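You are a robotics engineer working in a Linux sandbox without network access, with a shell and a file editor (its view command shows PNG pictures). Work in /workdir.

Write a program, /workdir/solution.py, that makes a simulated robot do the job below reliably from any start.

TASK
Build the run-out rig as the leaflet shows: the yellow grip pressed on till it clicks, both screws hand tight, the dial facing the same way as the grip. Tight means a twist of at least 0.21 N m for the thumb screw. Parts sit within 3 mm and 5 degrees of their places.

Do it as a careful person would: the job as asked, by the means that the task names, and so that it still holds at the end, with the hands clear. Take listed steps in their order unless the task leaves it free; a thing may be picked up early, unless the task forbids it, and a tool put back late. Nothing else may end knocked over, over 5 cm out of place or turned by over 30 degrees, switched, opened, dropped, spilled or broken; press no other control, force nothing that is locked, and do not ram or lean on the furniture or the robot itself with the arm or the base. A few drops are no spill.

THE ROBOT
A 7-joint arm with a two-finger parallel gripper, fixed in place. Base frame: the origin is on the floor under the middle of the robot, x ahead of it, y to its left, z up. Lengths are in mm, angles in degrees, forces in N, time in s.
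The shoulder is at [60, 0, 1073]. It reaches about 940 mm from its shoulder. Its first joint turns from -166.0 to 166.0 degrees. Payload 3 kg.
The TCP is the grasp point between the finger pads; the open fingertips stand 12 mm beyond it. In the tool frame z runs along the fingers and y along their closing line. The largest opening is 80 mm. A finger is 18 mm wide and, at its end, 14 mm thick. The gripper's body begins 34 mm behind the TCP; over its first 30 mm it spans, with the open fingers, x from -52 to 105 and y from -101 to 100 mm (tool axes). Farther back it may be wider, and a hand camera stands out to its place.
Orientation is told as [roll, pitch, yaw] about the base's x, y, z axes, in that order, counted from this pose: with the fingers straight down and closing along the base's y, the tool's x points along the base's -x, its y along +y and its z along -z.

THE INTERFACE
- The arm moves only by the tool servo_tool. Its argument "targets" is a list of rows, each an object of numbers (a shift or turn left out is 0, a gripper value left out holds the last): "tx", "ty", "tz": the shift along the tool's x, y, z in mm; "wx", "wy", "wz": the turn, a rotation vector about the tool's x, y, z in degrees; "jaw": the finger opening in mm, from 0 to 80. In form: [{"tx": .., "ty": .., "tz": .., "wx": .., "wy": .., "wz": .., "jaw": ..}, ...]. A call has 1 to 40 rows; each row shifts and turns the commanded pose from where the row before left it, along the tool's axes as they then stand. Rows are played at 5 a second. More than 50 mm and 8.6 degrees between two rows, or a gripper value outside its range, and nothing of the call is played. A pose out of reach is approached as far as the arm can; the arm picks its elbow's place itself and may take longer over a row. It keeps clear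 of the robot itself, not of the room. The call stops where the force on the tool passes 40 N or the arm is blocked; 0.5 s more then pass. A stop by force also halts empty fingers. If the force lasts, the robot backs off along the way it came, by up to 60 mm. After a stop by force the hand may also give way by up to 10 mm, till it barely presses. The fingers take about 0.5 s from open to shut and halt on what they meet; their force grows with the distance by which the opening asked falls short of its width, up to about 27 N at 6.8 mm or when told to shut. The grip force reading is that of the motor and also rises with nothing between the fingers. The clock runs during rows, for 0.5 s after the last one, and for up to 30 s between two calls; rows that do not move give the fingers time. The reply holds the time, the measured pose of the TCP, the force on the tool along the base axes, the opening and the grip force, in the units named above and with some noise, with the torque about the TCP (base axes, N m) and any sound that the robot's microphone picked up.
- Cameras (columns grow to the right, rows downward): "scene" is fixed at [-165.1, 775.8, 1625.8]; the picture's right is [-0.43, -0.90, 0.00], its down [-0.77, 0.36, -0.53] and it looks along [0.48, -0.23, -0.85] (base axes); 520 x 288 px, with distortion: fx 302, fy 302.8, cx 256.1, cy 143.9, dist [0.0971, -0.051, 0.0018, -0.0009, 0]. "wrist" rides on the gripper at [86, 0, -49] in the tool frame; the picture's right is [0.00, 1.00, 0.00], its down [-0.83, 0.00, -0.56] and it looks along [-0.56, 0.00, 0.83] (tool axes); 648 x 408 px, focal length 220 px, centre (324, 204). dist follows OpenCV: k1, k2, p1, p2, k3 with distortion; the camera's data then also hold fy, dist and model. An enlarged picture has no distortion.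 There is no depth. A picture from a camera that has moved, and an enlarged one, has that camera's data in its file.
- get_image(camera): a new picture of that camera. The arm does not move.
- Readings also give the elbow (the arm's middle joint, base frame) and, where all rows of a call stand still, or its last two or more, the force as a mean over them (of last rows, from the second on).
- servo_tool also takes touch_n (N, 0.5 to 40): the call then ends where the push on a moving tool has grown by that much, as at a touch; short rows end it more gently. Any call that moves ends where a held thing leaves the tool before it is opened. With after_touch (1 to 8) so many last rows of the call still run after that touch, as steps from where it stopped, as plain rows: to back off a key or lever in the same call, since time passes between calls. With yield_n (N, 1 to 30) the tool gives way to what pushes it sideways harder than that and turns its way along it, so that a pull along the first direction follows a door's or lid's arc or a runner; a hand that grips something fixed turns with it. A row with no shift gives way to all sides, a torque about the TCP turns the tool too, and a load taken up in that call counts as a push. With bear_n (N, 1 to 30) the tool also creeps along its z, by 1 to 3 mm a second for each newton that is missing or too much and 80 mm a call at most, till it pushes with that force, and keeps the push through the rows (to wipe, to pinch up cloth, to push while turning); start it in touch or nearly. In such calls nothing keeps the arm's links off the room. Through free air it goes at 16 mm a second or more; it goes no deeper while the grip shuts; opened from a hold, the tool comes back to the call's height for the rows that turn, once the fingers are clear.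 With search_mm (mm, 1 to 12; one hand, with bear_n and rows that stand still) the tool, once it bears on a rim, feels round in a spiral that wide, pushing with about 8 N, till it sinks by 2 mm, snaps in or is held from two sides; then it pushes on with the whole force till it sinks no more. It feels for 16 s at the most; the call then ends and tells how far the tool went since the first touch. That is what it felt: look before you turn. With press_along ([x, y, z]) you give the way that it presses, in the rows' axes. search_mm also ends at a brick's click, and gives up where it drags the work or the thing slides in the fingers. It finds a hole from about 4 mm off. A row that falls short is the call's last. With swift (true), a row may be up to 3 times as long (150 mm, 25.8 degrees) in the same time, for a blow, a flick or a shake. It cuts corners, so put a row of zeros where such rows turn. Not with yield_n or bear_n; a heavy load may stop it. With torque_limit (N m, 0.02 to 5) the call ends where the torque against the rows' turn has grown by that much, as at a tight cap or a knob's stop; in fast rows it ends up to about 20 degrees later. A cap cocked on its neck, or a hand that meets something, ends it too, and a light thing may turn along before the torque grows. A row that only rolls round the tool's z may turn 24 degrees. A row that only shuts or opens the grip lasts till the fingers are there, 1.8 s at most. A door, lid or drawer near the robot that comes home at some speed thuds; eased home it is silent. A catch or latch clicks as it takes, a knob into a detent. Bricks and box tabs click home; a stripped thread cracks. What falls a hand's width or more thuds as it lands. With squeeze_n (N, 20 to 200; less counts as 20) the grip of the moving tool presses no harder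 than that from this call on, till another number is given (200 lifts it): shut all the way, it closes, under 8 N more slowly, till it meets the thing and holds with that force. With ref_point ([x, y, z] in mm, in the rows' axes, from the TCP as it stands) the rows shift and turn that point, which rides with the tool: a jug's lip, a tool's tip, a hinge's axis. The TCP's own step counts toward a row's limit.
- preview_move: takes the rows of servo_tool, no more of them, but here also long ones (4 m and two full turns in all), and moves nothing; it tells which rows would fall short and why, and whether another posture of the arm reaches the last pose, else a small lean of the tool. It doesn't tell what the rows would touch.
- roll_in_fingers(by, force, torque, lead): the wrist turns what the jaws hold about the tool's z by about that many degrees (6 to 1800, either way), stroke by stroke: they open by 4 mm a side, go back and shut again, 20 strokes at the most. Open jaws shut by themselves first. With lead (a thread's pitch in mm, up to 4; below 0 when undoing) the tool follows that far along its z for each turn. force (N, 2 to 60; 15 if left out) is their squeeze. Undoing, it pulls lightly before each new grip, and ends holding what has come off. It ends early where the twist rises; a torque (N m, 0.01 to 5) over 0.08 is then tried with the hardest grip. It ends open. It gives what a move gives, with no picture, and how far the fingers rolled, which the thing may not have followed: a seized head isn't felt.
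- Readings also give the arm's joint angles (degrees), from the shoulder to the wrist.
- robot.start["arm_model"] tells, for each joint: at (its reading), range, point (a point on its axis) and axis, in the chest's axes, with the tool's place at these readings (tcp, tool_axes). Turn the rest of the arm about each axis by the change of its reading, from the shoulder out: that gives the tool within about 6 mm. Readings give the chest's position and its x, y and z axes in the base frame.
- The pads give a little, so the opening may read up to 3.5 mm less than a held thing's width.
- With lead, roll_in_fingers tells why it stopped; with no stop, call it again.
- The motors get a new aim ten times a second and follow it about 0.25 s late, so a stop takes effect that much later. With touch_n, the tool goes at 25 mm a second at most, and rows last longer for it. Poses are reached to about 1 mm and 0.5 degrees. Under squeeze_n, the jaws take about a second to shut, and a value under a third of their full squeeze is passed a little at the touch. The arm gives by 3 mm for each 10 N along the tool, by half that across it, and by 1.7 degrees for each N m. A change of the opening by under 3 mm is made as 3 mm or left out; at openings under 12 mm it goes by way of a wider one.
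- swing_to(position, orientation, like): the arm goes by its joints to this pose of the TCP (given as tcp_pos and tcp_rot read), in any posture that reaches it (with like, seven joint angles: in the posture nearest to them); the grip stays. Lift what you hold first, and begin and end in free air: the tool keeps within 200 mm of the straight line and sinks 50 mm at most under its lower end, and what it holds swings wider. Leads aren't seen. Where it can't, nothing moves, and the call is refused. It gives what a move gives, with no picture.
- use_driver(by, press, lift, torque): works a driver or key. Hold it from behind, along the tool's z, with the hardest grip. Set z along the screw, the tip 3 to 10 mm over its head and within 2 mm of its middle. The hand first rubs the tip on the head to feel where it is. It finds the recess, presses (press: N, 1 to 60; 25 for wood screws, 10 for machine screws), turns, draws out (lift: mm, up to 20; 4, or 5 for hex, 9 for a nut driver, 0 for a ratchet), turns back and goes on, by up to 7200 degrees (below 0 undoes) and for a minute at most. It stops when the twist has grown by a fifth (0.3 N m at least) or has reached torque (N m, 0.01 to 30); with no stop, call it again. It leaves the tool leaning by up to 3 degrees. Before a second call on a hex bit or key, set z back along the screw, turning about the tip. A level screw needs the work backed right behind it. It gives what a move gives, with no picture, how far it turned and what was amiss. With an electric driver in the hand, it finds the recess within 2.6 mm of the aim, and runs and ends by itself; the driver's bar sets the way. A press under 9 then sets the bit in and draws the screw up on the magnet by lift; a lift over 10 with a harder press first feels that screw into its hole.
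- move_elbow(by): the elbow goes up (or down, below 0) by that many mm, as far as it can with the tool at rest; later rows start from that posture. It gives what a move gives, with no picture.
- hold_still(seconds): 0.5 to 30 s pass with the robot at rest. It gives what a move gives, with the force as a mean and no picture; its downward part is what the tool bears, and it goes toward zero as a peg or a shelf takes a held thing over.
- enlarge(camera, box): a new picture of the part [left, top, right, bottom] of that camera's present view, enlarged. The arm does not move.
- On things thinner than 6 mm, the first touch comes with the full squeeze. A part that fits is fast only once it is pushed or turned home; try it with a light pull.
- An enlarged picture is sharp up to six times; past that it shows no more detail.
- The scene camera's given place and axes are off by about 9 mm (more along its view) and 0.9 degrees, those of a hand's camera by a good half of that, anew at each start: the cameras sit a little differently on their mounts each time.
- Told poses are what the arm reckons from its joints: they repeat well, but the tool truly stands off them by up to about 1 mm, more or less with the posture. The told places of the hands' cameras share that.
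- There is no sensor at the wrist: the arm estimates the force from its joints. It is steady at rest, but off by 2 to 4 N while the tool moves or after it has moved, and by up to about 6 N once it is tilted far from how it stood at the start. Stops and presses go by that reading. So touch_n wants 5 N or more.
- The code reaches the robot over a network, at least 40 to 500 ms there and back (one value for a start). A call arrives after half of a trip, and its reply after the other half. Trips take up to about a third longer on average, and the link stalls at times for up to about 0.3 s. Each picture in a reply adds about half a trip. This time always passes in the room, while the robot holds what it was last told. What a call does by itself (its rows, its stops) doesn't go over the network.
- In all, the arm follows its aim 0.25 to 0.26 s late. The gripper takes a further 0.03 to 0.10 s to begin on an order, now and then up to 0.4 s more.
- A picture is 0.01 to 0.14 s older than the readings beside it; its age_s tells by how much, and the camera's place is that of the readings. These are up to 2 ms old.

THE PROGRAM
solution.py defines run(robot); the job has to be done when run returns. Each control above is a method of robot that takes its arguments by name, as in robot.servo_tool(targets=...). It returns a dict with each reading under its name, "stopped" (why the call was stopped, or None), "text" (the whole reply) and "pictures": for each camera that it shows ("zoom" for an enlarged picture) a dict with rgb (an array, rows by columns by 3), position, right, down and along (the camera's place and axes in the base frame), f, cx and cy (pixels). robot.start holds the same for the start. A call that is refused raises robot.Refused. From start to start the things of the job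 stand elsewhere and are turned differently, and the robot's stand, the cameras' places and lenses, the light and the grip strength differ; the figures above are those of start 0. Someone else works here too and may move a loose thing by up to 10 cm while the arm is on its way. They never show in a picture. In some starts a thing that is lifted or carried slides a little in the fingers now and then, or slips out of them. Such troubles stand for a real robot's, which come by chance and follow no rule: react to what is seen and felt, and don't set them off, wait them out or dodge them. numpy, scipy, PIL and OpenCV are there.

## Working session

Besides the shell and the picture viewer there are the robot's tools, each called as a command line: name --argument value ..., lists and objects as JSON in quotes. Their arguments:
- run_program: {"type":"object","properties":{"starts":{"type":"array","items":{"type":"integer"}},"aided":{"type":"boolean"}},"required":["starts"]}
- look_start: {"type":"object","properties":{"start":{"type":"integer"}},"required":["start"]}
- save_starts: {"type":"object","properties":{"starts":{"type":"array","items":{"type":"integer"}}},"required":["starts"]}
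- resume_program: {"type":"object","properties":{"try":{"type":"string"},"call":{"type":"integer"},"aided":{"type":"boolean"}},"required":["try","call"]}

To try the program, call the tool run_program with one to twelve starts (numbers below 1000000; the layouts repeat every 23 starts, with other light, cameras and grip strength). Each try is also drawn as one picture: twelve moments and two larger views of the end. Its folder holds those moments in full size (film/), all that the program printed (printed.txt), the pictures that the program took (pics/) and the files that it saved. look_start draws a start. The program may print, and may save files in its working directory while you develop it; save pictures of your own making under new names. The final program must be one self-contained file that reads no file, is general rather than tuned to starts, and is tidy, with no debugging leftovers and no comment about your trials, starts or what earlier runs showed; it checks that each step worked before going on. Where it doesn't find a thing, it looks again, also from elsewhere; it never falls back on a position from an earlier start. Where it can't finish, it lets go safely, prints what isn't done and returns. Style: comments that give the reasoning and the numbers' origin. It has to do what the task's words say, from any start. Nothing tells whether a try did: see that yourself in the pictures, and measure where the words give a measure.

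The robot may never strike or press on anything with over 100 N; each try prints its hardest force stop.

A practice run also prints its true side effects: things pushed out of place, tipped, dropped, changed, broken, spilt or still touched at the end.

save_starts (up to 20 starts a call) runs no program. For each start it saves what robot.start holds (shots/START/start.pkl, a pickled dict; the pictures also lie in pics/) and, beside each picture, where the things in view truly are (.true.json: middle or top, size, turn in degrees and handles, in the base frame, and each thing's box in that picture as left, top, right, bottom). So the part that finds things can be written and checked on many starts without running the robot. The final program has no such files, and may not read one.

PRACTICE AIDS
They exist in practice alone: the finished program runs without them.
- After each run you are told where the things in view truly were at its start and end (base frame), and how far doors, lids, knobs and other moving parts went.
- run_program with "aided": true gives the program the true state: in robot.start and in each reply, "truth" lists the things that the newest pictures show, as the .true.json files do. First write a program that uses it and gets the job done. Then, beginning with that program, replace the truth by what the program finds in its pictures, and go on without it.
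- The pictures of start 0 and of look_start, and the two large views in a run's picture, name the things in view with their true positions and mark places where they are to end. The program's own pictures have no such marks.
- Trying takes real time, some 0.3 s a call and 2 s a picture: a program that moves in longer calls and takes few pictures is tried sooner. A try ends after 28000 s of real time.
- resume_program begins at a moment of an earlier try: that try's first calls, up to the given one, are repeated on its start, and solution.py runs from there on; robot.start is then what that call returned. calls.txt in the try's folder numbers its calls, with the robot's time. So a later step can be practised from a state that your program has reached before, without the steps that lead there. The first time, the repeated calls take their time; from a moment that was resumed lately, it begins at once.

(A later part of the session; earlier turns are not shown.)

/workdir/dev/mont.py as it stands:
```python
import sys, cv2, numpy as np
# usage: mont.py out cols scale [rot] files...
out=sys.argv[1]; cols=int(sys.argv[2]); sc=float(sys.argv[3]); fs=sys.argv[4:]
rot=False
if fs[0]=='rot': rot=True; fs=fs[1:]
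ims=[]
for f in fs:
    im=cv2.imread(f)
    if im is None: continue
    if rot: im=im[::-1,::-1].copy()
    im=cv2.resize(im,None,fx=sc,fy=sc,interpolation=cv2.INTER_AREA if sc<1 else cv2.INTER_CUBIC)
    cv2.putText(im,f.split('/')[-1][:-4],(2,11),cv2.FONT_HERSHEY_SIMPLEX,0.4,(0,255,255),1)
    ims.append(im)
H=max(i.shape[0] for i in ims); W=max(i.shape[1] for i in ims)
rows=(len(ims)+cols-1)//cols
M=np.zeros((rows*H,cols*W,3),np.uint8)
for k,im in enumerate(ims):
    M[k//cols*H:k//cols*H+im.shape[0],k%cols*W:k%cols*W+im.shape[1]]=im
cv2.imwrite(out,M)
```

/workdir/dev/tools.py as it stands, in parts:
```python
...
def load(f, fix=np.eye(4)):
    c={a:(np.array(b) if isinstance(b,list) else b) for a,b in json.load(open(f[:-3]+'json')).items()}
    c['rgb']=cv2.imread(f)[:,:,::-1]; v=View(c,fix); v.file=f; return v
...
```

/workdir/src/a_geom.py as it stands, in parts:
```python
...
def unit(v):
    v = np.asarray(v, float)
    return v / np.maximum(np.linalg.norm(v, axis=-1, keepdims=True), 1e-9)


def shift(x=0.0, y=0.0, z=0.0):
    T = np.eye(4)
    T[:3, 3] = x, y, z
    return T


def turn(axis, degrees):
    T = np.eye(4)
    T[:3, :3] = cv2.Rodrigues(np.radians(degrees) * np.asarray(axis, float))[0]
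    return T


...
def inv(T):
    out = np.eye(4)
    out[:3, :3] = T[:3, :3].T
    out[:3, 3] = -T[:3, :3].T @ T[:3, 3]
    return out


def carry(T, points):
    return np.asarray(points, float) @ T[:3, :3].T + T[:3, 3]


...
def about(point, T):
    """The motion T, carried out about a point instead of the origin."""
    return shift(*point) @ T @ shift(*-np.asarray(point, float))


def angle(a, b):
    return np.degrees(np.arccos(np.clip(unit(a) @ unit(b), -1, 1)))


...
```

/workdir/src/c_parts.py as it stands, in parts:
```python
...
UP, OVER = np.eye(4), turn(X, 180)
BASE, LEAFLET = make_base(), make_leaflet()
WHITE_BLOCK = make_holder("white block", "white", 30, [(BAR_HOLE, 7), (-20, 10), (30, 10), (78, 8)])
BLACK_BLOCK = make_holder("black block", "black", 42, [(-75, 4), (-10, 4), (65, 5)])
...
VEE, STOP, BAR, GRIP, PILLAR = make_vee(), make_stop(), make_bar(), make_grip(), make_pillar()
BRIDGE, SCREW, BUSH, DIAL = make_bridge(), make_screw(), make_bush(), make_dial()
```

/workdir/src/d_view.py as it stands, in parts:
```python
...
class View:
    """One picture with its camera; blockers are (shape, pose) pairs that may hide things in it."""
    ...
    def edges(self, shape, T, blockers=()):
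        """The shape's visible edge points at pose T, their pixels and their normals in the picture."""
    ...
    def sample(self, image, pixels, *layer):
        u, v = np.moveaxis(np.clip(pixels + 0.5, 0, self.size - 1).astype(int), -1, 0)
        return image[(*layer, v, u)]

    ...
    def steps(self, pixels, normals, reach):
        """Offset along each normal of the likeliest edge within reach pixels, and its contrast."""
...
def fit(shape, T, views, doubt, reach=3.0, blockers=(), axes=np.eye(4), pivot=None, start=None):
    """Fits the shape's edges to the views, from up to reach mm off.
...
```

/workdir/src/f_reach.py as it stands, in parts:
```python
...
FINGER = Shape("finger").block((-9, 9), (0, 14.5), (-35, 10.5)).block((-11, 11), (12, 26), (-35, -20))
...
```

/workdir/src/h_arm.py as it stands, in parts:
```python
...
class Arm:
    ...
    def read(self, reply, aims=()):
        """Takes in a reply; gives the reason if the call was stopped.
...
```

run_program --starts '[13,31,46,35]'

```text
start 13: the program ran to its end; ended at 884 s after 511 calls; force stops 0; side effects: none; picture: runs/024_start13/film.png
truly, at the start (base frame, mm): rig base middle [428.0, 250.0, 754.0], turned 0.0 degrees; vee block middle [392.0, 463.0, 756.0], turned 165.0 degrees; vee block middle [465.0, 427.0, 756.0], turned 86.0 degrees; end stop middle [345.0, 566.0, 759.0], turned 73.0 degrees; test bar middle [540.0, 566.0, 818.0], turned -91.0 degrees; bridge pillar middle [448.0, 531.0, 769.0], turned 8.0 degrees; bridge pillar middle [624.0, 548.0, 769.0], turned 124.0 degrees; gauge bridge middle [415.0, -26.0, 746.0], turned -169.0 degrees; brass bush middle [534.0, 647.0, 751.0], turned 78.0 degrees; dial gauge middle [637.0, 178.0,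 750.0], turned -51.0 degrees; turning grip middle [634.0, 454.0, 749.0], turned -55.0 degrees; thumb screw middle [298.0, 69.0, 749.0], turned -168.0 degrees; thumb screw middle [571.0, -148.0, 749.0], turned 179.0 degrees; pillar block middle [539.0, 491.0, 755.0], turned -91.0 degrees
truly, at the end (base frame, mm): rig base middle [428.0, 250.0, 754.0], turned 0.0 degrees; vee block middle [428.0, 209.0, 776.0], turned -180.0 degrees; vee block middle [428.0, 281.0, 776.0], turned -180.0 degrees; end stop middle [428.0, 311.0, 779.0], turned -180.0 degrees; test bar middle [428.0, 228.0, 786.0], turned -180.0 degrees; bridge pillar middle [483.0, 245.0, 783.0], turned -120.0 degrees; bridge pillar middle [373.0, 245.0, 783.0], turned -74.0 degrees; gauge bridge middle [428.0, 245.0, 812.0], turned 180.0 degrees; brass bush middle [428.0, 245.0, 818.0], turned -143.0 degrees; dial gauge middle [428.0, 245.0, 846.0], turned 0.0 degrees; turning grip middle [429.0, 159.0, 786.0], turned -180.0 degrees; thumb screw middle [483.0, 245.0, 798.0], turned 0.0 degrees; thumb screw middle [373.0, 245.0, 798.0], turned -22.0 degrees; pillar block middle [539.0, 490.0, 755.0], turned -90.0 degrees; dial block middle [537.0, -15.0, 761.0], turned -90.0 degrees; leaflet middle [800.0, 198.0, 873.0], turned -92.0 degrees
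Setback in fitting the dial: the dial has shifted in the fingers.
Setback in fitting the dial: out of reach (it found no way there; nothing moved).
The rig is built.

start 31: the program ran to its end; ended at 733 s after 418 calls; force stops 0; side effects: none; picture: runs/024_start31/film.png
truly, at the start (base frame, mm): rig base middle [368.0, 431.0, 754.0], turned 63.0 degrees; vee block middle [87.0, 527.0, 756.0], turned 123.0 degrees; vee block middle [391.0, 619.0, 756.0], turned -41.0 degrees; end stop middle [141.0, 637.0, 759.0], turned -10.0 degrees; test bar middle [161.0, 731.0, 818.0], turned -23.0 degrees; bridge pillar middle [44.0, 782.0, 769.0], turned 41.0 degrees; bridge pillar middle [180.0, 418.0, 769.0], turned -147.0 degrees; gauge bridge middle [499.0, 214.0, 746.0], turned -75.0 degrees; brass bush middle [59.0, 476.0, 751.0], turned -44.0 degrees; dial gauge middle [672.0, 252.0, 750.0], turned -165.0 degrees; turning grip middle [172.0, 577.0, 749.0], turned 22.0 degrees; thumb screw middle [294.0, 280.0, 749.0], turned -92.0 degrees; thumb screw middle [620.0, 394.0, 749.0], turned 114.0 degrees
truly, at the end (base frame, mm): rig base middle [368.0, 431.0, 754.0], turned 63.0 degrees; vee block middle [405.0, 412.0, 776.0], turned -117.0 degrees; vee block middle [340.0, 445.0, 776.0], turned -117.0 degrees; end stop middle [313.0, 459.0, 779.0], turned 63.0 degrees; test bar middle [387.0, 421.0, 786.0], turned -117.0 degrees; bridge pillar middle [348.0, 380.0, 783.0], turned -136.0 degrees; bridge pillar middle [398.0, 478.0, 783.0], turned 171.0 degrees; gauge bridge middle [373.0, 429.0, 812.0], turned -117.0 degrees; brass bush middle [373.0, 429.0, 818.0], turned -73.0 degrees; dial gauge middle [373.0, 429.0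, 846.0], turned 63.0 degrees; turning grip middle [449.0, 390.0, 786.0], turned 63.0 degrees; thumb screw middle [397.0, 478.0, 798.0], turned 20.0 degrees; thumb screw middle [347.0, 380.0, 798.0], turned -61.0 degrees; dial block middle [567.0, 293.0, 761.0], turned -65.0 degrees; leaflet middle [526.0, 709.0, 873.0], turned -36.0 degrees; pillar block middle [231.0, 702.0, 755.0], turned -23.0 degrees
The rig is built.

start 46: the program ran to its end; ended at 1196 s after 740 calls; force stops 0; side effects: none; picture: runs/024_start46/film.png
truly, at the start (base frame, mm): rig base middle [479.0, 578.0, 754.0], turned 156.0 degrees; vee block middle [236.0, 809.0, 756.0], turned -143.0 degrees; vee block middle [299.0, 545.0, 756.0], turned -167.0 degrees; end stop middle [69.0, 725.0, 759.0], turned -34.0 degrees; test bar middle [286.0, 875.0, 818.0], turned -46.0 degrees; bridge pillar middle [135.0, 517.0, 769.0], turned -151.0 degrees; bridge pillar middle [285.0, 465.0, 769.0], turned 123.0 degrees; gauge bridge middle [552.0, 294.0, 746.0], turned 136.0 degrees; brass bush middle [307.0, 429.0, 751.0], turned -70.0 degrees; dial gauge middle [416.0, 367.0, 750.0], turned 80.0 degrees; turning grip middle [343.0, 688.0, 749.0], turned 160.0 degrees; thumb screw middle [677.0, 507.0, 749.0], turned 120.0 degrees; thumb screw middle [584.0, 387.0, 749.0], turned -63.0 degrees
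truly, at the end (base frame, mm): rig base middle [479.0, 578.0, 754.0], turned 156.0 degrees; vee block middle [466.0, 550.0, 776.0], turned 156.0 degrees; end stop middle [453.0, 521.0, 780.0], turned -24.0 degrees; test bar middle [488.0, 599.0, 786.0], turned -24.0 degrees; bridge pillar middle [531.0, 560.0, 783.0], turned -34.0 degrees; gauge bridge middle [481.0, 584.0, 812.0], turned 156.0 degrees; brass bush middle [487.0, 584.0, 828.0], turned 78.0 degrees; dial gauge middle [465.0, 551.0, 814.0], turned 78.0 degrees; turning grip middle [516.0, 662.0, 786.0], turned 156.0 degrees; thumb screw middle [531.0, 560.0, 798.0], turned -51.0 degrees; thumb screw middle [431.0, 605.0, 798.0], turned -66.0 degrees
Setback in fitting the test bar: the test bar does not go in.
Setback in fitting the second pillar: the pillar has slipped out of the fingers.
Setback in fitting the bush: the bush has slipped out of the fingers.
Setback in fitting the dial: the dial is not in its seat.
Setback in fitting the dial: no grasp reaches the dial.
Setback in fitting the dial: out of reach (it found no way there; nothing moved).
Setback in fitting the dial: out of reach (it found no way there; nothing moved).
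Setback in fitting the dial: out of reach (it found no way there; nothing moved).
Setback in fitting the dial: out of reach (it found no way there; nothing moved).
Not done: fitting the dial, turning the dial to the front.

start 35: the program ran to its end; ended at 1064 s after 523 calls; force stops 0; side effects: none; picture: runs/024_start35/film.png
truly, at the start (base frame, mm): rig base middle [350.0, 463.0, 754.0], turned -156.0 degrees; vee block middle [135.0, 851.0, 756.0], turned -158.0 degrees; vee block middle [25.0, 621.0, 756.0], turned -160.0 degrees; end stop middle [159.0, 587.0, 759.0], turned 139.0 degrees; test bar middle [210.0, 798.0, 818.0], turned -51.0 degrees; bridge pillar middle [142.0, 524.0, 769.0], turned 53.0 degrees; bridge pillar middle [388.0, 610.0, 769.0], turned -7.0 degrees; gauge bridge middle [683.0, 432.0, 746.0], turned -48.0 degrees; brass bush middle [211.0, 687.0, 751.0], turned 100.0 degrees; dial gauge middle [437.0, 234.0, 750.0], turned -82.0 degrees; turning grip middle [82.0, 553.0, 749.0], turned 70.0 degrees; thumb screw middle [498.0, 560.0, 749.0], turned 39.0 degrees; thumb screw middle [546.0, 516.0, 749.0], turned 170.0 degrees; dial block middle [638.0, 334.0, 761.0], turned -45.0 degrees
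truly, at the end (base frame, mm): rig base middle [350.0, 463.0, 754.0], turned -156.0 degrees; vee block middle [334.0, 501.0, 776.0], turned -157.0 degrees; vee block middle [362.0, 435.0, 776.0], turned -156.0 degrees; end stop middle [375.0, 407.0, 779.0], turned 24.0 degrees; test bar middle [342.0, 483.0, 786.0], turned 113.0 degrees; bridge pillar middle [298.0, 446.0, 783.0], turned 72.0 degrees; bridge pillar middle [399.0, 490.0, 783.0], turned 127.0 degrees; gauge bridge middle [348.0, 468.0, 812.0], turned 24.0 degrees; brass bush middle [348.0, 469.0, 818.0], turned -123.0 degrees; dial gauge middle [348.0, 469.0, 846.0], turned -158.0 degrees; turning grip middle [314.0, 546.0, 786.0], turned 23.0 degrees; thumb screw middle [398.0, 490.0, 798.0], turned 24.0 degrees; thumb screw middle [298.0, 446.0, 798.0], turned -3.0 degrees; pillar block middle [258.0, 738.0, 755.0], turned -51.0 degrees; dial block middle [638.0, 334.0, 761.0], turned -45.0 degrees; leaflet middle [581.0, 762.0, 873.0], turned -40.0 degrees
Setback in fitting the rear vee block: the vee block has slipped out of the fingers.
Setback in fitting the bush: the bush has slipped out of the fingers.
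The rig is built.
```

```bash
cd /workdir
cat > dev/lg.sh <<'E'
#!/bin/bash
# lg.sh RUN [from] [to] : filtered log
awk -F'[][]' -v a=${2:-0} -v b=${3:-99999} '$2>=a && $2<=b' runs/$1/log.txt | grep -v '\. servo [0-9]* t .* w [0-9.]* $' | grep -v 'touch_n=10 t .* w [0-9.]* $' | grep -v '\. enlar' | grep -v '\. lag' | sed 's/ cpu [0-9.]*$//; s/  */ /g' | cut -c1-200
E
grep -n 'SETBACK\|=====' runs/024_start46/log.txt | cut -c1-120; dev/lg.sh 024_start46 560 700 | grep -v ' place '
```

```text
1:[0] ===== finding the parts
42:[32] ===== fitting the rear vee block
74:[56] ===== fitting the front vee block
106:[80] ===== fitting the end stop
138:[104] ===== fitting the test bar
217:[161] SETBACK the test bar does not go in
241:[191] ===== fitting the test bar
273:[215] ===== fitting the grip
346:[274] ===== laying the bar at its stop
356:[282] ===== fitting the first pillar
388:[306] ===== fitting the second pillar
404:[317] SETBACK the pillar has slipped out of the fingers
421:[340] ===== fitting the second pillar
487:[386] ===== fitting the bridge
518:[410] ===== fitting the first screw
570:[452] ===== fitting the second screw
602:[477] ===== fitting the bush
617:[488] SETBACK the bush has slipped out of the fingers
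636:[511] ===== fitting the bush
723:[584] ===== fitting the dial
768:[621] SETBACK the dial is not in its seat
781:[640] ===== fitting the dial
782:[640] SETBACK no grasp reaches the dial
799:[665] SETBACK out of reach (it found no way there; nothing moved)
816:[690] SETBACK out of reach (it found no way there; nothing moved)
833:[715] SETBACK out of reach (it found no way there; nothing moved)
850:[740] SETBACK out of reach (it found no way there; nothing moved)
[561] confirm bush merit 0.92 sup 0.56 n 148 [ 7. 1.9 -0. ]
[566] home_in miss [0.3 0.1 0.6] q [ 40. 48. -8. 84. 8. 49. -10.]
[567] . servo 5 touch_n=8 t 911.4 p [662.7, 391.9, 806.2] F [0.1, -0.6, -1.4] w 39.9 
[568] grip w 23.2 of 22 gap 9.0 [-0.3 0.2 -0. -0. -0.1 0.2]
[571] measure held bush sup 0.73 n 143 col 0.47 [ 0.2 -0. 8.1 0. 0.3 -0. ]
[572] measure base sup 0.71 n 229 col 0.61 [ 0.5 -0.3 0.7 -0. -0. 0.1]
[573] measure bridge sup 0.81 n 237 col 0.79 [-0.3 0.5 -0.1 -0. 0. -0.2]
[578] home_in miss [-0.1 0.8 -0.1] q [ 34. 49. 27. 83. -26. 54. -163.]
[580] slide_in True gap 1.1 [0.1 0.2 1.1]
[584] measure bush sup 0.70 n 144 col 0.72 [ 0.2 -0.1 0.1 0.5 -0.1 -0. ]
[584] SAVED t14 real 1549
[584] ===== fitting the dial
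[584] next_carry dial dial cost 5.1 final True w 56 rel 74.0 tilts 36 54 goal [479. 584.7 793.4]
[587] confirm dial merit 1.29 sup 0.76 n 290 [-0.6 -2.6 0.8]
[591] home_in miss [-0.1 -0.5 -0.3] q [ 55. 26. -4. 134. -90. 29. -36.]
[592] . servo 5 touch_n=8 t 949.0 p [393.9, 368.7, 757.7] F [0.1, -0.4, -2.4] w 73.9 
[593] grip w 55.3 of 56 gap 9.0 [ 0.2 0.1 -0.3 -0.2 -0.1 0.1]
[597] . swing 0 t 961.5 p [480.7, 577.8, 1065.7] F [-0.4, 0.2, -0.5] w 55.3 
[598] . servo 5 touch_n=15 t 967.2 p [481.4, 577.6, 935.0] F [-0.6, 1.3, -2.0] w 55.3 
[599] measure held dial sup 0.79 n 287 col 0.02 [-0.4 -0.7 0.4 0. -0.4 0.2]
[600] measure base sup 0.14 n 7 col 0.00 [ 0. -0.2 0. -0. -0. -0. ]
[601] measure bridge sup 0.54 n 133 col 0.65 [-1.2 -0.9 -0.2 0. 0. -0.2]
[606] home_in miss [ 0.6 -0.2 6. ] q [ 36. 35. 13. 102. 74. 39. -120.]
[608] . servo 7 touch_n=10 t 977.7 p [482.4, 576.0, 872.7] F [0.2, 0.2, 0.8] w 54.9 stopped in row 5: TOUCH
[609] . servo 6 touch_n=18 t 979.5 p [482.1, 577.9, 870.7] F [0.0, 0.5, -0.2] w 54.9 stopped in row 6: TOUCH
[609] slide_in True gap 4.5 [0.2 0.4 4.5]
[613] measure dial sup 0.23 n 187 col 0.41 [ 0.4 0.1 -0.2 -0.7 0.7 -0.1]
[615] measure base sup 0.79 n 239 col 0.52 [-0.3 -0.8 0.3 -0. -0. -0. ]
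[616] measure bridge sup 0.66 n 134 col 0.62 [ 0.1 -0.5 -0. 0. -0. 0.1]
[617] measure dial sup 0.42 n 280 col 0.05 [ 0. -0.5 4. 0.2 -0.6 1.1]
[619] measure base sup 0.85 n 237 col 0.54 [-0.1 -0.4 -0.1 -0. -0. 0.1]
[620] measure bridge sup 0.68 n 185 col 0.70 [ 0. -0.7 -0.1 0. -0. -0.2]
[621] measure dial sup 0.46 n 281 col 0.25 [-0.6 0. 4.5 1. 1.3 1.8]
[621] SETBACK the dial is not in its seat
[630] . swing 0 t 1008.8 p [676.4, 305.9, 1109.5] F [-0.6, 0.4, -1.3] w 80.0 
[631] . servo 1 touch_n=15 t 1009.5 p [676.3, 306.1, 1109.5] F [-0.5, 0.5, -1.5] w 80.0 
[640] ===== fitting the dial
[640] SETBACK no grasp reaches the dial
[643] . swing 0 t 1046.3 p [-66.9, 430.4, 1099.7] F [0.7, -0.1, -0.9] w 80.0 
[644] . servo 1 touch_n=15 t 1047.0 p [-67.0, 430.4, 1099.8] F [0.6, -0.1, -0.9] w 80.0 
[650] . swing 0 t 1055.5 p [447.3, 227.5, 1099.3] F [-0.1, 0.3, -0.6] w 80.0 
[651] . servo 1 touch_n=15 t 1056.2 p [447.3, 227.5, 1099.6] F [0.0, 0.3, -0.5] w 80.0 
[665] SETBACK out of reach (it found no way there; nothing moved)
[668] . swing 0 t 1086.1 p [-66.9, 430.8, 1099.8] F [-0.6, -0.1, -1.6] w 80.0 
[669] . servo 1 touch_n=15 t 1086.8 p [-67.1, 430.8, 1099.9] F [-0.6, -0.1, -1.4] w 80.0 
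[675] . swing 0 t 1095.3 p [447.3, 227.4, 1099.9] F [-0.4, -0.2, -0.3] w 80.0 
[676] . servo 1 touch_n=15 t 1096.1 p [447.3, 227.4, 1100.1] F [-0.4, -0.3, -0.6] w 80.0 
[690] SETBACK out of reach (it found no way there; nothing moved)
[693] . swing 0 t 1124.6 p [-67.6, 430.7, 1099.8] F [0.0, -0.7, -1.6] w 80.0 
[694] . servo 1 touch_n=15 t 1125.3 p [-67.6, 430.8, 1099.7] F [0.3, -0.7, -1.9] w 80.0 
[700] . swing 0 t 1133.8 p [447.4, 227.7, 1100.0] F [-0.3, 0.0, -0.5] w 80.0 
```

```bash
cd /workdir; awk -F'[][]' '$2>=594 && $2<=613' runs/024_start46/log.txt | cut -c1-250; awk -F'[][]' '$2>=660 && $2<=665' runs/024_start46/log.txt | cut -c1-250; python3 dev/mont.py pics/m.png 3 0.75 runs/024_start46/o{561,571,584,599,601,613,617,621,587}.jpg
```

```text
[594]       . servo 6 t 952.2 p [393.4, 368.8, 802.6] F [0.2, 0.7, -5.5] w 55.3 
[595]       . servo 19 t 956.8 p [481.9, 578.4, 935.8] F [-0.1, 0.4, -1.5] w 55.3 
[596]       . servo 5 t 958.3 p [482.0, 578.3, 1065.0] F [-0.7, 0.1, -1.8] w 55.3 
[597]       . swing 0 t 961.5 p [480.7, 577.8, 1065.7] F [-0.4, 0.2, -0.5] w 55.3 
[598]       . servo 5 touch_n=15 t 967.2 p [481.4, 577.6, 935.0] F [-0.6, 1.3, -2.0] w 55.3 
[599]   measure held dial sup 0.79 n 287 col 0.02 [-0.4 -0.7  0.4  0.  -0.4  0.2]
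[600]   measure  base sup 0.14 n 7 col 0.00 [ 0.  -0.2  0.  -0.  -0.  -0. ]
[601]   measure  bridge sup 0.54 n 133 col 0.65 [-1.2 -0.9 -0.2  0.   0.  -0.2]
[602]       . servo 3 touch_n=10 t 969.1 p [481.8, 577.3, 917.0] F [0.8, 0.5, -1.5] w 55.3 
[603]       . servo 1 touch_n=10 t 969.9 p [482.0, 577.0, 913.3] F [0.4, 0.4, -1.7] w 55.3 
[604]       . servo 1 touch_n=10 t 970.6 p [482.6, 578.0, 912.0] F [-0.4, -0.5, 3.7] w 55.3 
[605]       . servo 1 touch_n=10 t 971.4 p [482.6, 577.3, 911.9] F [-1.3, 0.7, 8.8] w 55.3 
[605]       . lag [-3.9 -0.6 -3.6 -0.1 -0.2  0.2] q [  36.   35.   13.  102.   74.   39. -120.]
[606]       . servo 1 touch_n=10 t 972.1 p [482.7, 576.9, 911.6] F [-2.5, -0.5, 16.5] w 55.3 
[606]       . lag [-7.  -0.9 -6.5 -0.1 -0.3  0.1] q [  36.   35.   13.  102.   74.   39. -120.]
[606]   home_in miss [ 0.6 -0.2  6. ] q [  36.   35.   13.  102.   74.   39. -120.] cpu 0.0
[607]       . servo 17 touch_n=10 t 976.1 p [482.4, 576.7, 879.5] F [-0.6, -0.7, -1.8] w 54.9 
[608]       . servo 7 touch_n=10 t 977.7 p [482.4, 576.0, 872.7] F [0.2, 0.2, 0.8] w 54.9 stopped in row 5: TOUCH
[609]       . servo 6 touch_n=18 t 979.5 p [482.1, 577.9, 870.7] F [0.0, 0.5, -0.2] w 54.9 stopped in row 6: TOUCH
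[609]   slide_in True gap 4.5 [0.2 0.4 4.5] cpu 0.0
[610]       . servo 1 t 980.4 p [482.4, 576.9, 870.7] F [0.3, 1.3, 0.6] w 73.9 
[611]       . servo 6 t 982.2 p [481.3, 576.5, 941.2] F [-0.2, 0.7, -0.6] w 73.9 
[612]       . servo 1 t 983.2 p [481.4, 576.5, 941.2] F [0.6, 0.8, -1.5] w 80.0 
[613]   measure  dial sup 0.23 n 187 col 0.41 [ 0.4  0.1 -0.2 -0.7  0.7 -0.1]
[661]       . servo 10 t 1071.0 p [-178.7, 644.3, 1109.1] F [0.4, -0.2, -1.0] w 80.0 
[663]       . servo 15 t 1077.4 p [-244.5, 269.9, 1098.2] F [0.5, -0.5, -2.1] w 80.0 
[664]       . servo 1 t 1078.2 p [-244.5, 269.9, 1098.2] F [0.4, -0.6, -2.2] w 80.0 
[665] SETBACK out of reach (it found no way there; nothing moved)
```

View /workdir/pics/m.png

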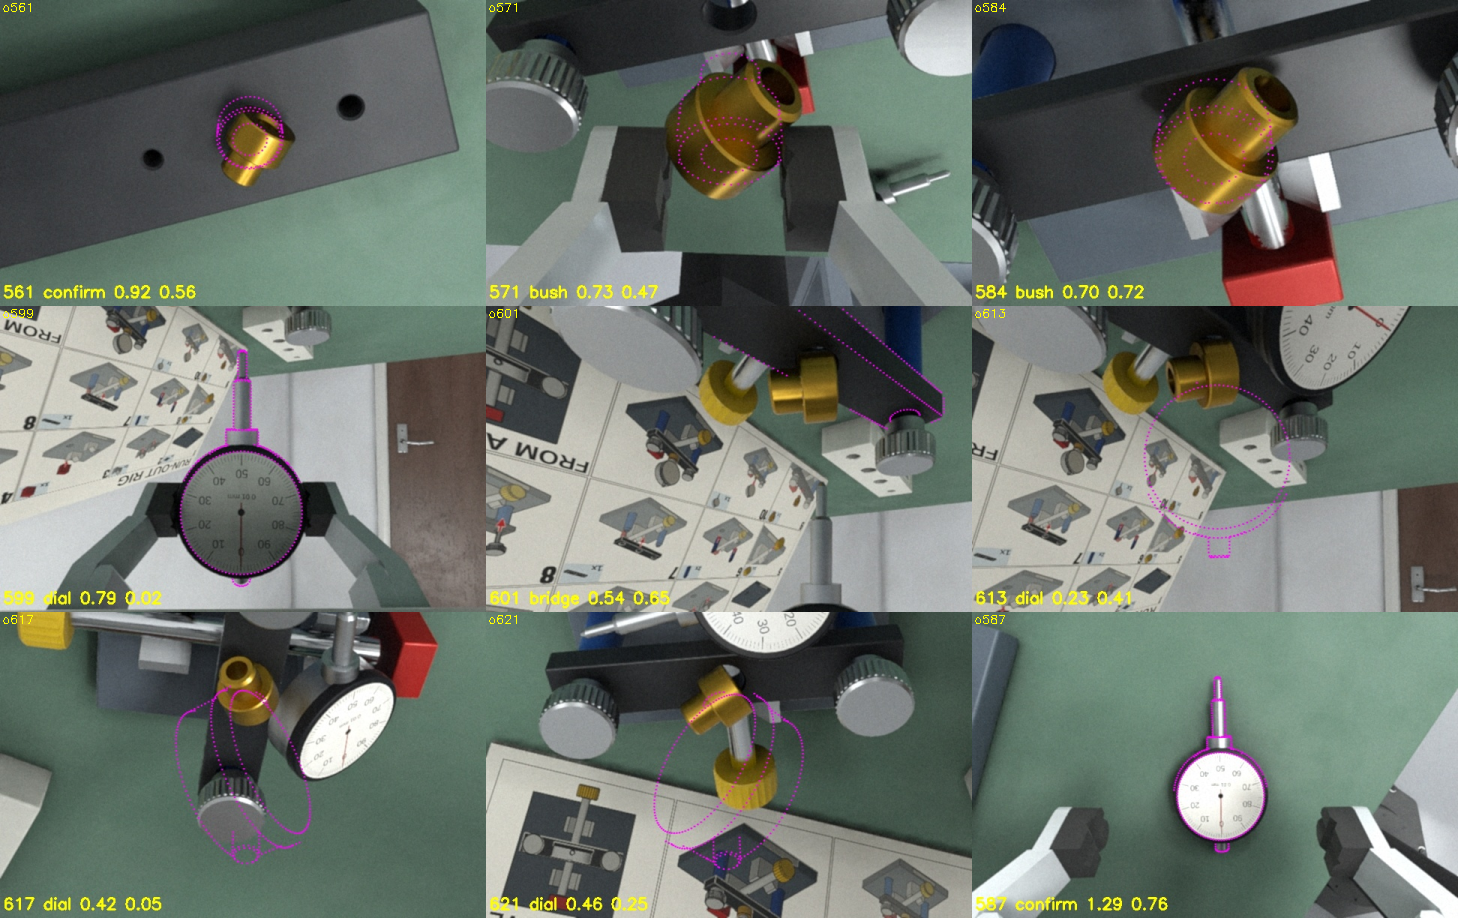

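```bash
cd /workdir; dev/lg.sh 024_start46 477 561 | grep -v 'touch_n=8\|home_in'; echo; dev/lg.sh 024_start46 104 215 | grep -v 'touch_n=8\|home_in'
```

```text
[477] measure thumb screw sup 0.77 n 143 col 0.88 [-0.3 -0. 0.7 0.2 -0.7 -0. ]
[477] SAVED t11 real 1269
[477] ===== fitting the bush
[477] next_carry bush bush cost 0.5 final True w 22 rel 40.0 tilts 9 9 goal [479. 584.7 807.4]
[480] confirm bush merit 1.24 sup 0.71 n 153 [ 0. -0.5 0. ]
[486] grip w 21.5 of 22 gap 9.0 [-0.1 0.1 0.3 0.2 0.1 0.3]
[488] . servo 28 t 759.5 p [394.7, 515.5, 845.4] F [-0.4, -0.8, -0.8] w 0.0 stopped in row 15: the held thing left the tool; the commanded pose is now the measured one
[488] SETBACK the bush has slipped out of the fingers
[492] . swing 0 t 769.3 p [-67.0, 430.7, 1099.4] F [0.0, -0.3, -0.7] w 0.0 
[493] . servo 1 touch_n=15 t 770.0 p [-67.0, 430.7, 1099.5] F [-0.1, -0.2, -0.9] w 0.0 
[499] . swing 0 t 778.5 p [447.1, 227.7, 1099.8] F [-1.4, -1.4, -0.6] w 0.0 
[500] . servo 1 touch_n=15 t 779.2 p [447.1, 227.7, 1100.0] F [-1.5, -1.4, -0.5] w 0.0 
[511] place bush (array([400.5, 409.6, 750.3]), array([-0., -1., 0.]), '1.04 0.58')
[511] ===== fitting the bush
[511] next_carry bush bush cost 9.8 final False w 14 rel 32.0 tilts 0 0 goal [648.5 397. 791.7]
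[514] confirm bush merit 0.99 sup 0.46 n 120 [ 3.3 6.9 -0. ]
[516] confirm bush merit 1.03 sup 0.56 n 120 [-2.6 0.7 -0. ]
[523] grip w 11.8 of 14 gap 9.0 [-0.1 -0.5 0.3 -0.1 -0.3 0.1]
[526] measure held bush sup 0.74 n 143 col 0.73 [ 0. 0.1 0.1 -0. -0.3 0. ]
[528] . servo 6 touch_n=6 t 832.4 p [648.0, 398.2, 796.2] F [0.6, -0.2, 0.6] w 11.8 
[531] next_carry bush bush cost 5.5 final False w 22 rel 40.0 tilts 45 45 goal [250. 605. 740.]
[534] confirm bush merit 1.03 sup 0.59 n 138 [-4.7 9.7 -0.1]
[534] next_carry bush bush cost 8.5 final False w 22 rel 40.0 tilts 27 63 goal [655.6 389.7 782.4]
[537] confirm bush merit 0.94 sup 0.52 n 139 [ 3.8 -5.9 -0. ]
[539] confirm bush merit 0.99 sup 0.57 n 159 [ 3.7 -7.5 0. ]
[546] grip w 23.0 of 22 gap 9.0 [-0.3 -0.1 -2. -0. 0.4 0.2]
[549] measure held bush sup 0.72 n 121 col 0.76 [-0. 0.1 0.1 -0. -0. 0. ]
[551] . servo 6 touch_n=6 t 880.0 p [656.1, 382.3, 803.1] F [0.1, 0.6, -0.7] w 23.0 
[554] next_carry bush bush cost 0.4 final True w 22 rel 40.0 tilts 0 0 goal [479. 584.7 807.4]
[557] confirm bush merit 0.88 sup 0.50 n 142 [ 2. -4.7 -0. ]
[559] confirm bush merit 0.97 sup 0.53 n 136 [ 1.7 -6.5 0. ]
[561] confirm bush merit 0.92 sup 0.56 n 148 [ 7. 1.9 -0. ]

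[104] measure end stop sup 0.84 n 103 col 0.88 [-0.1 -0.1 -0.4 -0.2 -0.1 0.1]
[104] SAVED t03 real 335
[104] ===== fitting the test bar
[104] next_carry test bar test bar cost 8.1 final False w 12 rel 30.0 tilts 63 27 goal [117.4 669.4 751. ]
[107] confirm test bar merit 1.16 sup 0.72 n 72 [ 2.4 -1.1 -0. ]
[107] confirm test bar merit 0.81 sup 0.37 n 46 [ 2.7 -2.4 -0. ]
[113] grip w 11.6 of 12 gap 9.0 [-0.6 0.2 -0. 0. -0.3 0.1]
[115] measure white block sup 0.23 n 11 col 0.00 [-0.1 0.3 -0.1 -0. -0. -0.1]
[118] measure held test bar sup 0.59 n 59 col 0.58 [-1. 0.2 -1.9 0.2 1.4 0.4]
[120] . servo 6 touch_n=6 t 223.5 p [190.0, 655.5, 756.7] F [-0.7, -0.9, 1.7] w 11.6 stopped in row 6: TOUCH
[123] next_carry test bar test bar cost 0.5 final True w 12 rel 30.0 tilts 1 0 goal [456.6 534.4 786.9]
[126] confirm test bar merit 0.99 sup 0.47 n 249 [-24.5 5.8 0. ]
[126] confirm test bar merit 0.98 sup 0.48 n 252 [-24.4 5.8 0.1]
[128] confirm test bar merit 1.02 sup 0.59 n 250 [-25.7 3.2 -0.1]
[128] confirm test bar merit 1.04 sup 0.61 n 250 [-27.1 3.5 -0.2]
[135] grip w 11.6 of 12 gap 9.0 [ 0.2 0.2 -1.9 0.1 0.2 0. ]
[138] measure held test bar sup 0.70 n 180 col 0.84 [-0.4 -0.5 0.4 0.2 -2.1 -0.5]
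[139] measure base sup 0.82 n 396 col 0.84 [-0.9 0.1 0.4 -0.1 0. -0. ]
[147] . servo 4 touch_n=18 t 268.2 p [483.4, 592.3, 802.9] F [-0.7, -0.6, 4.3] w 11.2 
[148] . servo 4 touch_n=18 t 269.6 p [483.7, 592.9, 802.8] F [-2.3, -2.6, 12.7] w 11.2 
[148] slide_in False gap 7.2 [1. 0.8 7.2]
[150] measure held test bar sup 0.65 n 162 col 0.84 [-0.6 0.2 0.8 -0.1 3.3 -0.8]
[158] . servo 4 touch_n=18 t 281.0 p [482.6, 591.2, 802.9] F [1.0, 1.2, 3.4] w 11.4 
[159] . servo 4 touch_n=18 t 282.4 p [483.1, 592.5, 803.0] F [-0.5, 0.0, 11.0] w 11.4 
[159] slide_in False gap 6.6 [1.1 2.3 6.6]
[161] measure held test bar sup 0.67 n 158 col 0.80 [-0.2 0. 0.3 -0. 5. -0.3]
[161] SETBACK the test bar does not go in
[164] measure held test bar sup 0.71 n 165 col 0.84 [ 0.5 0.1 0.7 -0. 4.4 0.4]
[166] . servo 6 touch_n=6 t 293.4 p [192.2, 644.1, 756.2] F [-1.2, -0.2, -0.5] w 11.4 
[172] . swing 0 t 303.6 p [-67.0, 431.4, 1099.8] F [0.9, 0.6, -0.3] w 79.8 
[173] . servo 1 touch_n=15 t 304.4 p [-66.9, 431.4, 1099.8] F [0.7, 0.7, -0.5] w 79.8 
[179] . swing 0 t 312.8 p [447.5, 227.6, 1099.6] F [0.1, -1.3, -0.7] w 79.8 
[180] . servo 1 touch_n=15 t 313.6 p [447.5, 227.6, 1099.7] F [0.1, -1.5, -1.0] w 79.8 
[191] place test bar (array([189.9, 645.6, 745.9]), array([-0.2, 1. , 0. ]), '1.24 0.67')
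[191] ===== fitting the test bar
[191] next_carry test bar test bar cost 0.4 final True w 12 rel 30.0 tilts 0 0 goal [456.6 534.4 786.9]
[194] confirm test bar merit 1.08 sup 0.57 n 246 [ 0.9 0.3 -0. ]
[194] confirm test bar merit 1.05 sup 0.57 n 257 [ 1.1 0.3 -0.1]
[200] grip w 11.6 of 12 gap 9.0 [-1. -1.4 -2.3 0.1 -0.3 -0. ]
[203] measure held test bar sup 0.80 n 180 col 0.80 [ 1.3 -0.6 -0.2 0.3 -0.1 -0.2]
[204] measure base sup 0.80 n 397 col 0.81 [-1.5 0.4 0.1 -0.1 -0. -0. ]
[211] slide_in True gap 0.4 [0.3 0.7 0.4]
[215] measure test bar sup 0.58 n 219 col 0.89 [ 0.3 -0.7 -0.1 -0.8 0. 0.1]
[215] SAVED t04 real 620
[215] ===== fitting the grip
[215] next_carry grip grip cost 5.8 final False w 30 rel 48.0 tilts 45 45 goal [650.6 395.3 795.9]
```

```bash
cd /workdir; python3 dev/mont.py pics/m.png 4 0.62 runs/024_start46/o{115,118,126,128,138,150,194,215,514,516,526,534,539,549,557,480}.jpg
```

```text
(no output)
```

View /workdir/pics/m.png

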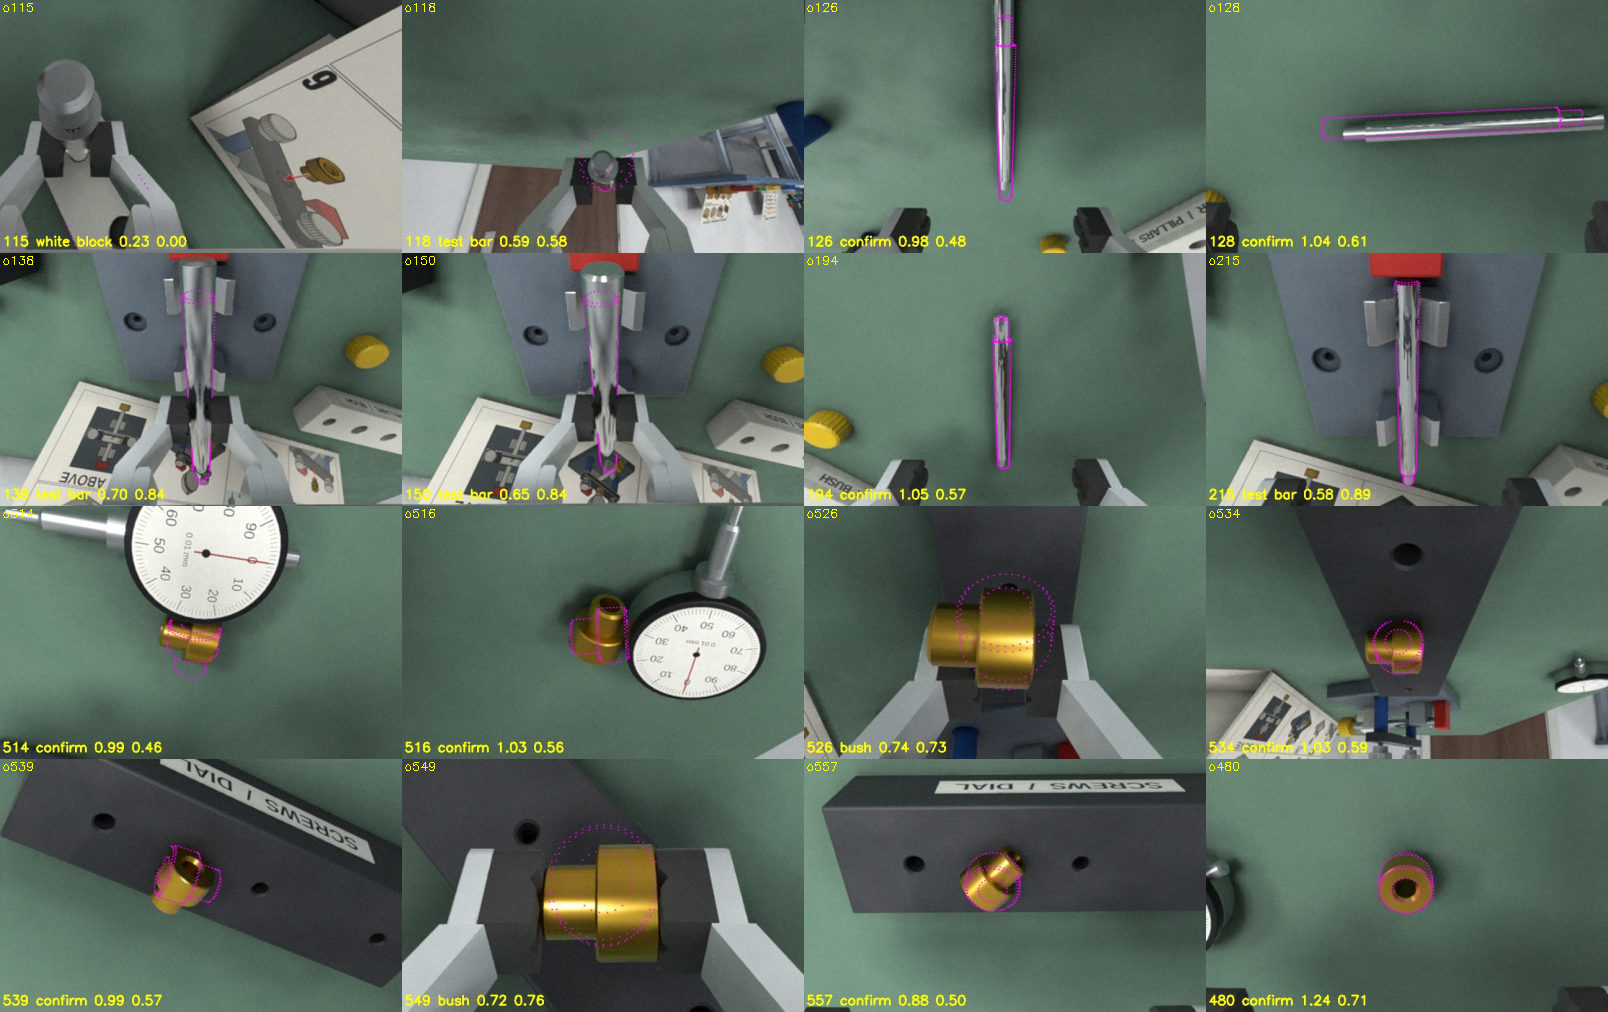

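```bash
cd /workdir; cat > dev/fits.py <<'E'
# dataset of saved close-ups: loadv(file) -> view, kind, pose, blockers
exec(open('/workdir/dev/tools.py').read())
KINDS={k.name:k for k in (BASE,LEAFLET,WHITE_BLOCK,BLACK_BLOCK,VEE,STOP,BAR,GRIP,PILLAR,BRIDGE,SCREW,BUSH,DIAL,FINGER)}
def loadv(f):
    jpg,pose,fl,c,tool,items,bl=pickle.load(open(f,'rb'))
    v=View(dict(rgb=cv2.imdecode(jpg,1)[:,:,::-1],right=pose[:3,0],down=pose[:3,1],along=pose[:3,2],position=pose[:3,3],f=fl,cx=c[0]+.5,cy=c[1]+.5)); v.tool=tool; v.file=f
    v.blockers=[(FINGER,T) for n,T in bl if n=='finger']
    return v,KINDS[items[0][0]],items[0][1],[(KINDS[n],T) for n,T in bl if n!='finger']
def tags(run):
    out={}
    for l in open(f'/workdir/runs/{run}/log.txt'):
        w=l.split()
        if len(w)>2 and w[1] in('measure','confirm'): out[int(w[0][1:-1])]='held' if w[2]=='held' else w[1]
    return out
E
cat > /tmp/mk.py <<'E'
exec(open('/workdir/dev/fits.py').read())
rng=np.random.default_rng(0); D=[]
BAD={'024_start46':{115,118,126,128,138,150,161,164,514,516,526,534,537,539,549,557,559,561,571,584,613,617,621},'022_start7':set(range(105,999))}
for run in sys.argv[2:]:
    for n,tag in tags(run).items():
        f=f'/workdir/runs/{run}/v{n:03d}.pkl'
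        if not os.path.exists(f): continue
        v,k,T,bl=loadv(f)
        if k in(BASE,WHITE_BLOCK): continue
        bad=n in BAD.get(run,())
        if tag=='confirm' and k in (STOP,GRIP,PILLAR,BAR,VEE) and run>'024':   # the log's overlay is of the flipped try
            a,b=fit(k,T,[v],[5,5,.5,.05,.05,5],2.5,bl),fit(k,T@about(k.middle,OVER),[v],[5,5,.5,.05,.05,5],2.5,bl); T=(a if a.support>b.support+.06 else b).pose
        D.append((f,tag,k.name,'real false' if bad else 'true',T))
        if bad: continue
        for j in range(2):
            m=carry(T,k.middle)
            S=about(m,turn(unit(rng.normal(size=3)),rng.uniform(40,120)))@T if j else shift(*unit(rng.normal(size=3))*rng.uniform(6,12))@T
            r=fit(k,S,[v],[3,3,2,2,2,3],3,bl)
            d=np.linalg.norm(carry(r.pose,k.middle)-m); a=angle(r.pose[:3,2],T[:3,2])
            if d>4 or 15<a<165: D.append((f,tag,k.name,'false',r.pose))
pickle.dump(D,open(sys.argv[1],'wb')); print(len(D))
E
(OMP_NUM_THREADS=1 python3 /tmp/mk.py /tmp/d1.pkl 024_start46 024_start13 022_start7 & OMP_NUM_THREADS=1 python3 /tmp/mk.py /tmp/d2.pkl 024_start31 024_start35 022_start9; wait)
cat > /tmp/ev.py <<'E'
exec(open('/workdir/dev/fits.py').read())
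D=pickle.load(open('/tmp/d1.pkl','rb'))+pickle.load(open('/tmp/d2.pkl','rb'))
def metrics(v,k,T,bl):
    pts,px,nm=v.edges(k,T,bl)
    if len(pts)<6: return [0]*5
    sc=v.f/carry(inv(v.pose),pts)[:,2]; s=np.median(sc)
    off,con=v.steps(px,nm,max(2.5,.4*s)); clear=np.clip((con-.006)/.012,0,1); ok=np.abs(off)<np.maximum(1.5,.5*sc); N=len(pts)+20
    out=[(clear*ok).sum()/N]
    at=px+off[:,None]*nm
    for sig in (1.0,2.0):
        t=cv2.GaussianBlur(v.tones,(0,0),sig)
        du,dv=(v.sample(cv2.Sobel(t,cv2.CV_32F,i,1-i,scale=1/8),at) for i in(1,0))
        a=du*nm[:,:1]+dv*nm[:,1:]; b=dv*nm[:,:1]-du*nm[:,1:]; a=np.linalg.norm(a,axis=1); b=np.linalg.norm(b,axis=1)
        out.append((ok*np.clip((a-2.5*b)/.008,0,1)).sum()/N)
        out.append((ok*np.clip((a-2*b-.005)/.015,0,1)).sum()/N)
    return out
R=[]; last=None
for f,tag,kn,lab,T in D:
    if f!=last: v,k,_,bl=loadv(f); last=f
    R.append((f,tag,kn,lab,metrics(v,k,T,bl)))
pickle.dump(R,open('/tmp/r.pkl','wb'))
for kn in sorted({r[2] for r in R}):
    t=np.array([r[4] for r in R if r[2]==kn and r[3]=='true']); f=np.array([r[4] for r in R if r[2]==kn and r[3]!='true'])
    print(f'{kn:12}',len(t),len(f),' | '.join(f'{t[:,i].min():.2f} {np.percentile(t[:,i],15):.2f} {np.median(t[:,i]):.2f} / {np.percentile(f[:,i],85):.2f} {f[:,i].max():.2f}' for i in range(t.shape[1])))
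E
OMP_NUM_THREADS=1 python3 /tmp/ev.py
```

```text
359
480
black block  1 2 0.68 0.68 0.68 / 0.47 0.52 | 0.64 0.64 0.64 / 0.33 0.37 | 0.64 0.64 0.64 / 0.27 0.32 | 0.60 0.60 0.60 / 0.30 0.34 | 0.61 0.61 0.61 / 0.26 0.30
bridge       45 87 0.54 0.72 0.80 / 0.58 0.79 | 0.39 0.63 0.73 / 0.39 0.68 | 0.36 0.62 0.72 / 0.37 0.69 | 0.37 0.60 0.68 / 0.36 0.60 | 0.34 0.58 0.68 / 0.34 0.58
bush         14 40 0.70 0.72 0.80 / 0.69 0.78 | 0.66 0.67 0.70 / 0.21 0.50 | 0.66 0.68 0.69 / 0.20 0.50 | 0.63 0.64 0.66 / 0.21 0.55 | 0.62 0.64 0.66 / 0.20 0.52
dial         28 56 0.35 0.74 0.81 / 0.45 0.56 | 0.29 0.59 0.70 / 0.21 0.36 | 0.26 0.59 0.69 / 0.18 0.33 | 0.29 0.58 0.67 / 0.21 0.35 | 0.27 0.57 0.65 / 0.16 0.33
end stop     26 51 0.00 0.70 0.77 / 0.62 0.70 | 0.00 0.65 0.77 / 0.34 0.56 | 0.00 0.65 0.77 / 0.27 0.51 | 0.00 0.66 0.77 / 0.29 0.54 | 0.00 0.66 0.77 / 0.26 0.49
grip         27 53 0.53 0.63 0.74 / 0.65 0.75 | 0.37 0.50 0.62 / 0.36 0.45 | 0.36 0.50 0.63 / 0.33 0.43 | 0.37 0.49 0.62 / 0.34 0.45 | 0.36 0.48 0.62 / 0.32 0.43
pillar       35 68 0.67 0.73 0.81 / 0.59 0.73 | 0.53 0.58 0.66 / 0.24 0.35 | 0.52 0.58 0.66 / 0.22 0.35 | 0.49 0.55 0.62 / 0.23 0.31 | 0.48 0.55 0.62 / 0.21 0.30
test bar     19 52 0.54 0.61 0.67 / 0.64 0.70 | 0.37 0.39 0.53 / 0.42 0.60 | 0.32 0.38 0.51 / 0.40 0.59 | 0.26 0.33 0.49 / 0.39 0.60 | 0.24 0.30 0.46 / 0.37 0.57
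thumb screw  38 75 0.57 0.66 0.75 / 0.54 0.68 | 0.41 0.47 0.56 / 0.32 0.46 | 0.42 0.47 0.55 / 0.31 0.47 | 0.36 0.42 0.50 / 0.30 0.47 | 0.35 0.41 0.48 / 0.26 0.47
vee block    42 80 0.77 0.82 0.88 / 0.42 0.68 | 0.65 0.72 0.81 / 0.24 0.47 | 0.60 0.69 0.77 / 0.19 0.45 | 0.60 0.67 0.78 / 0.22 0.46 | 0.52 0.62 0.71 / 0.16 0.43
```

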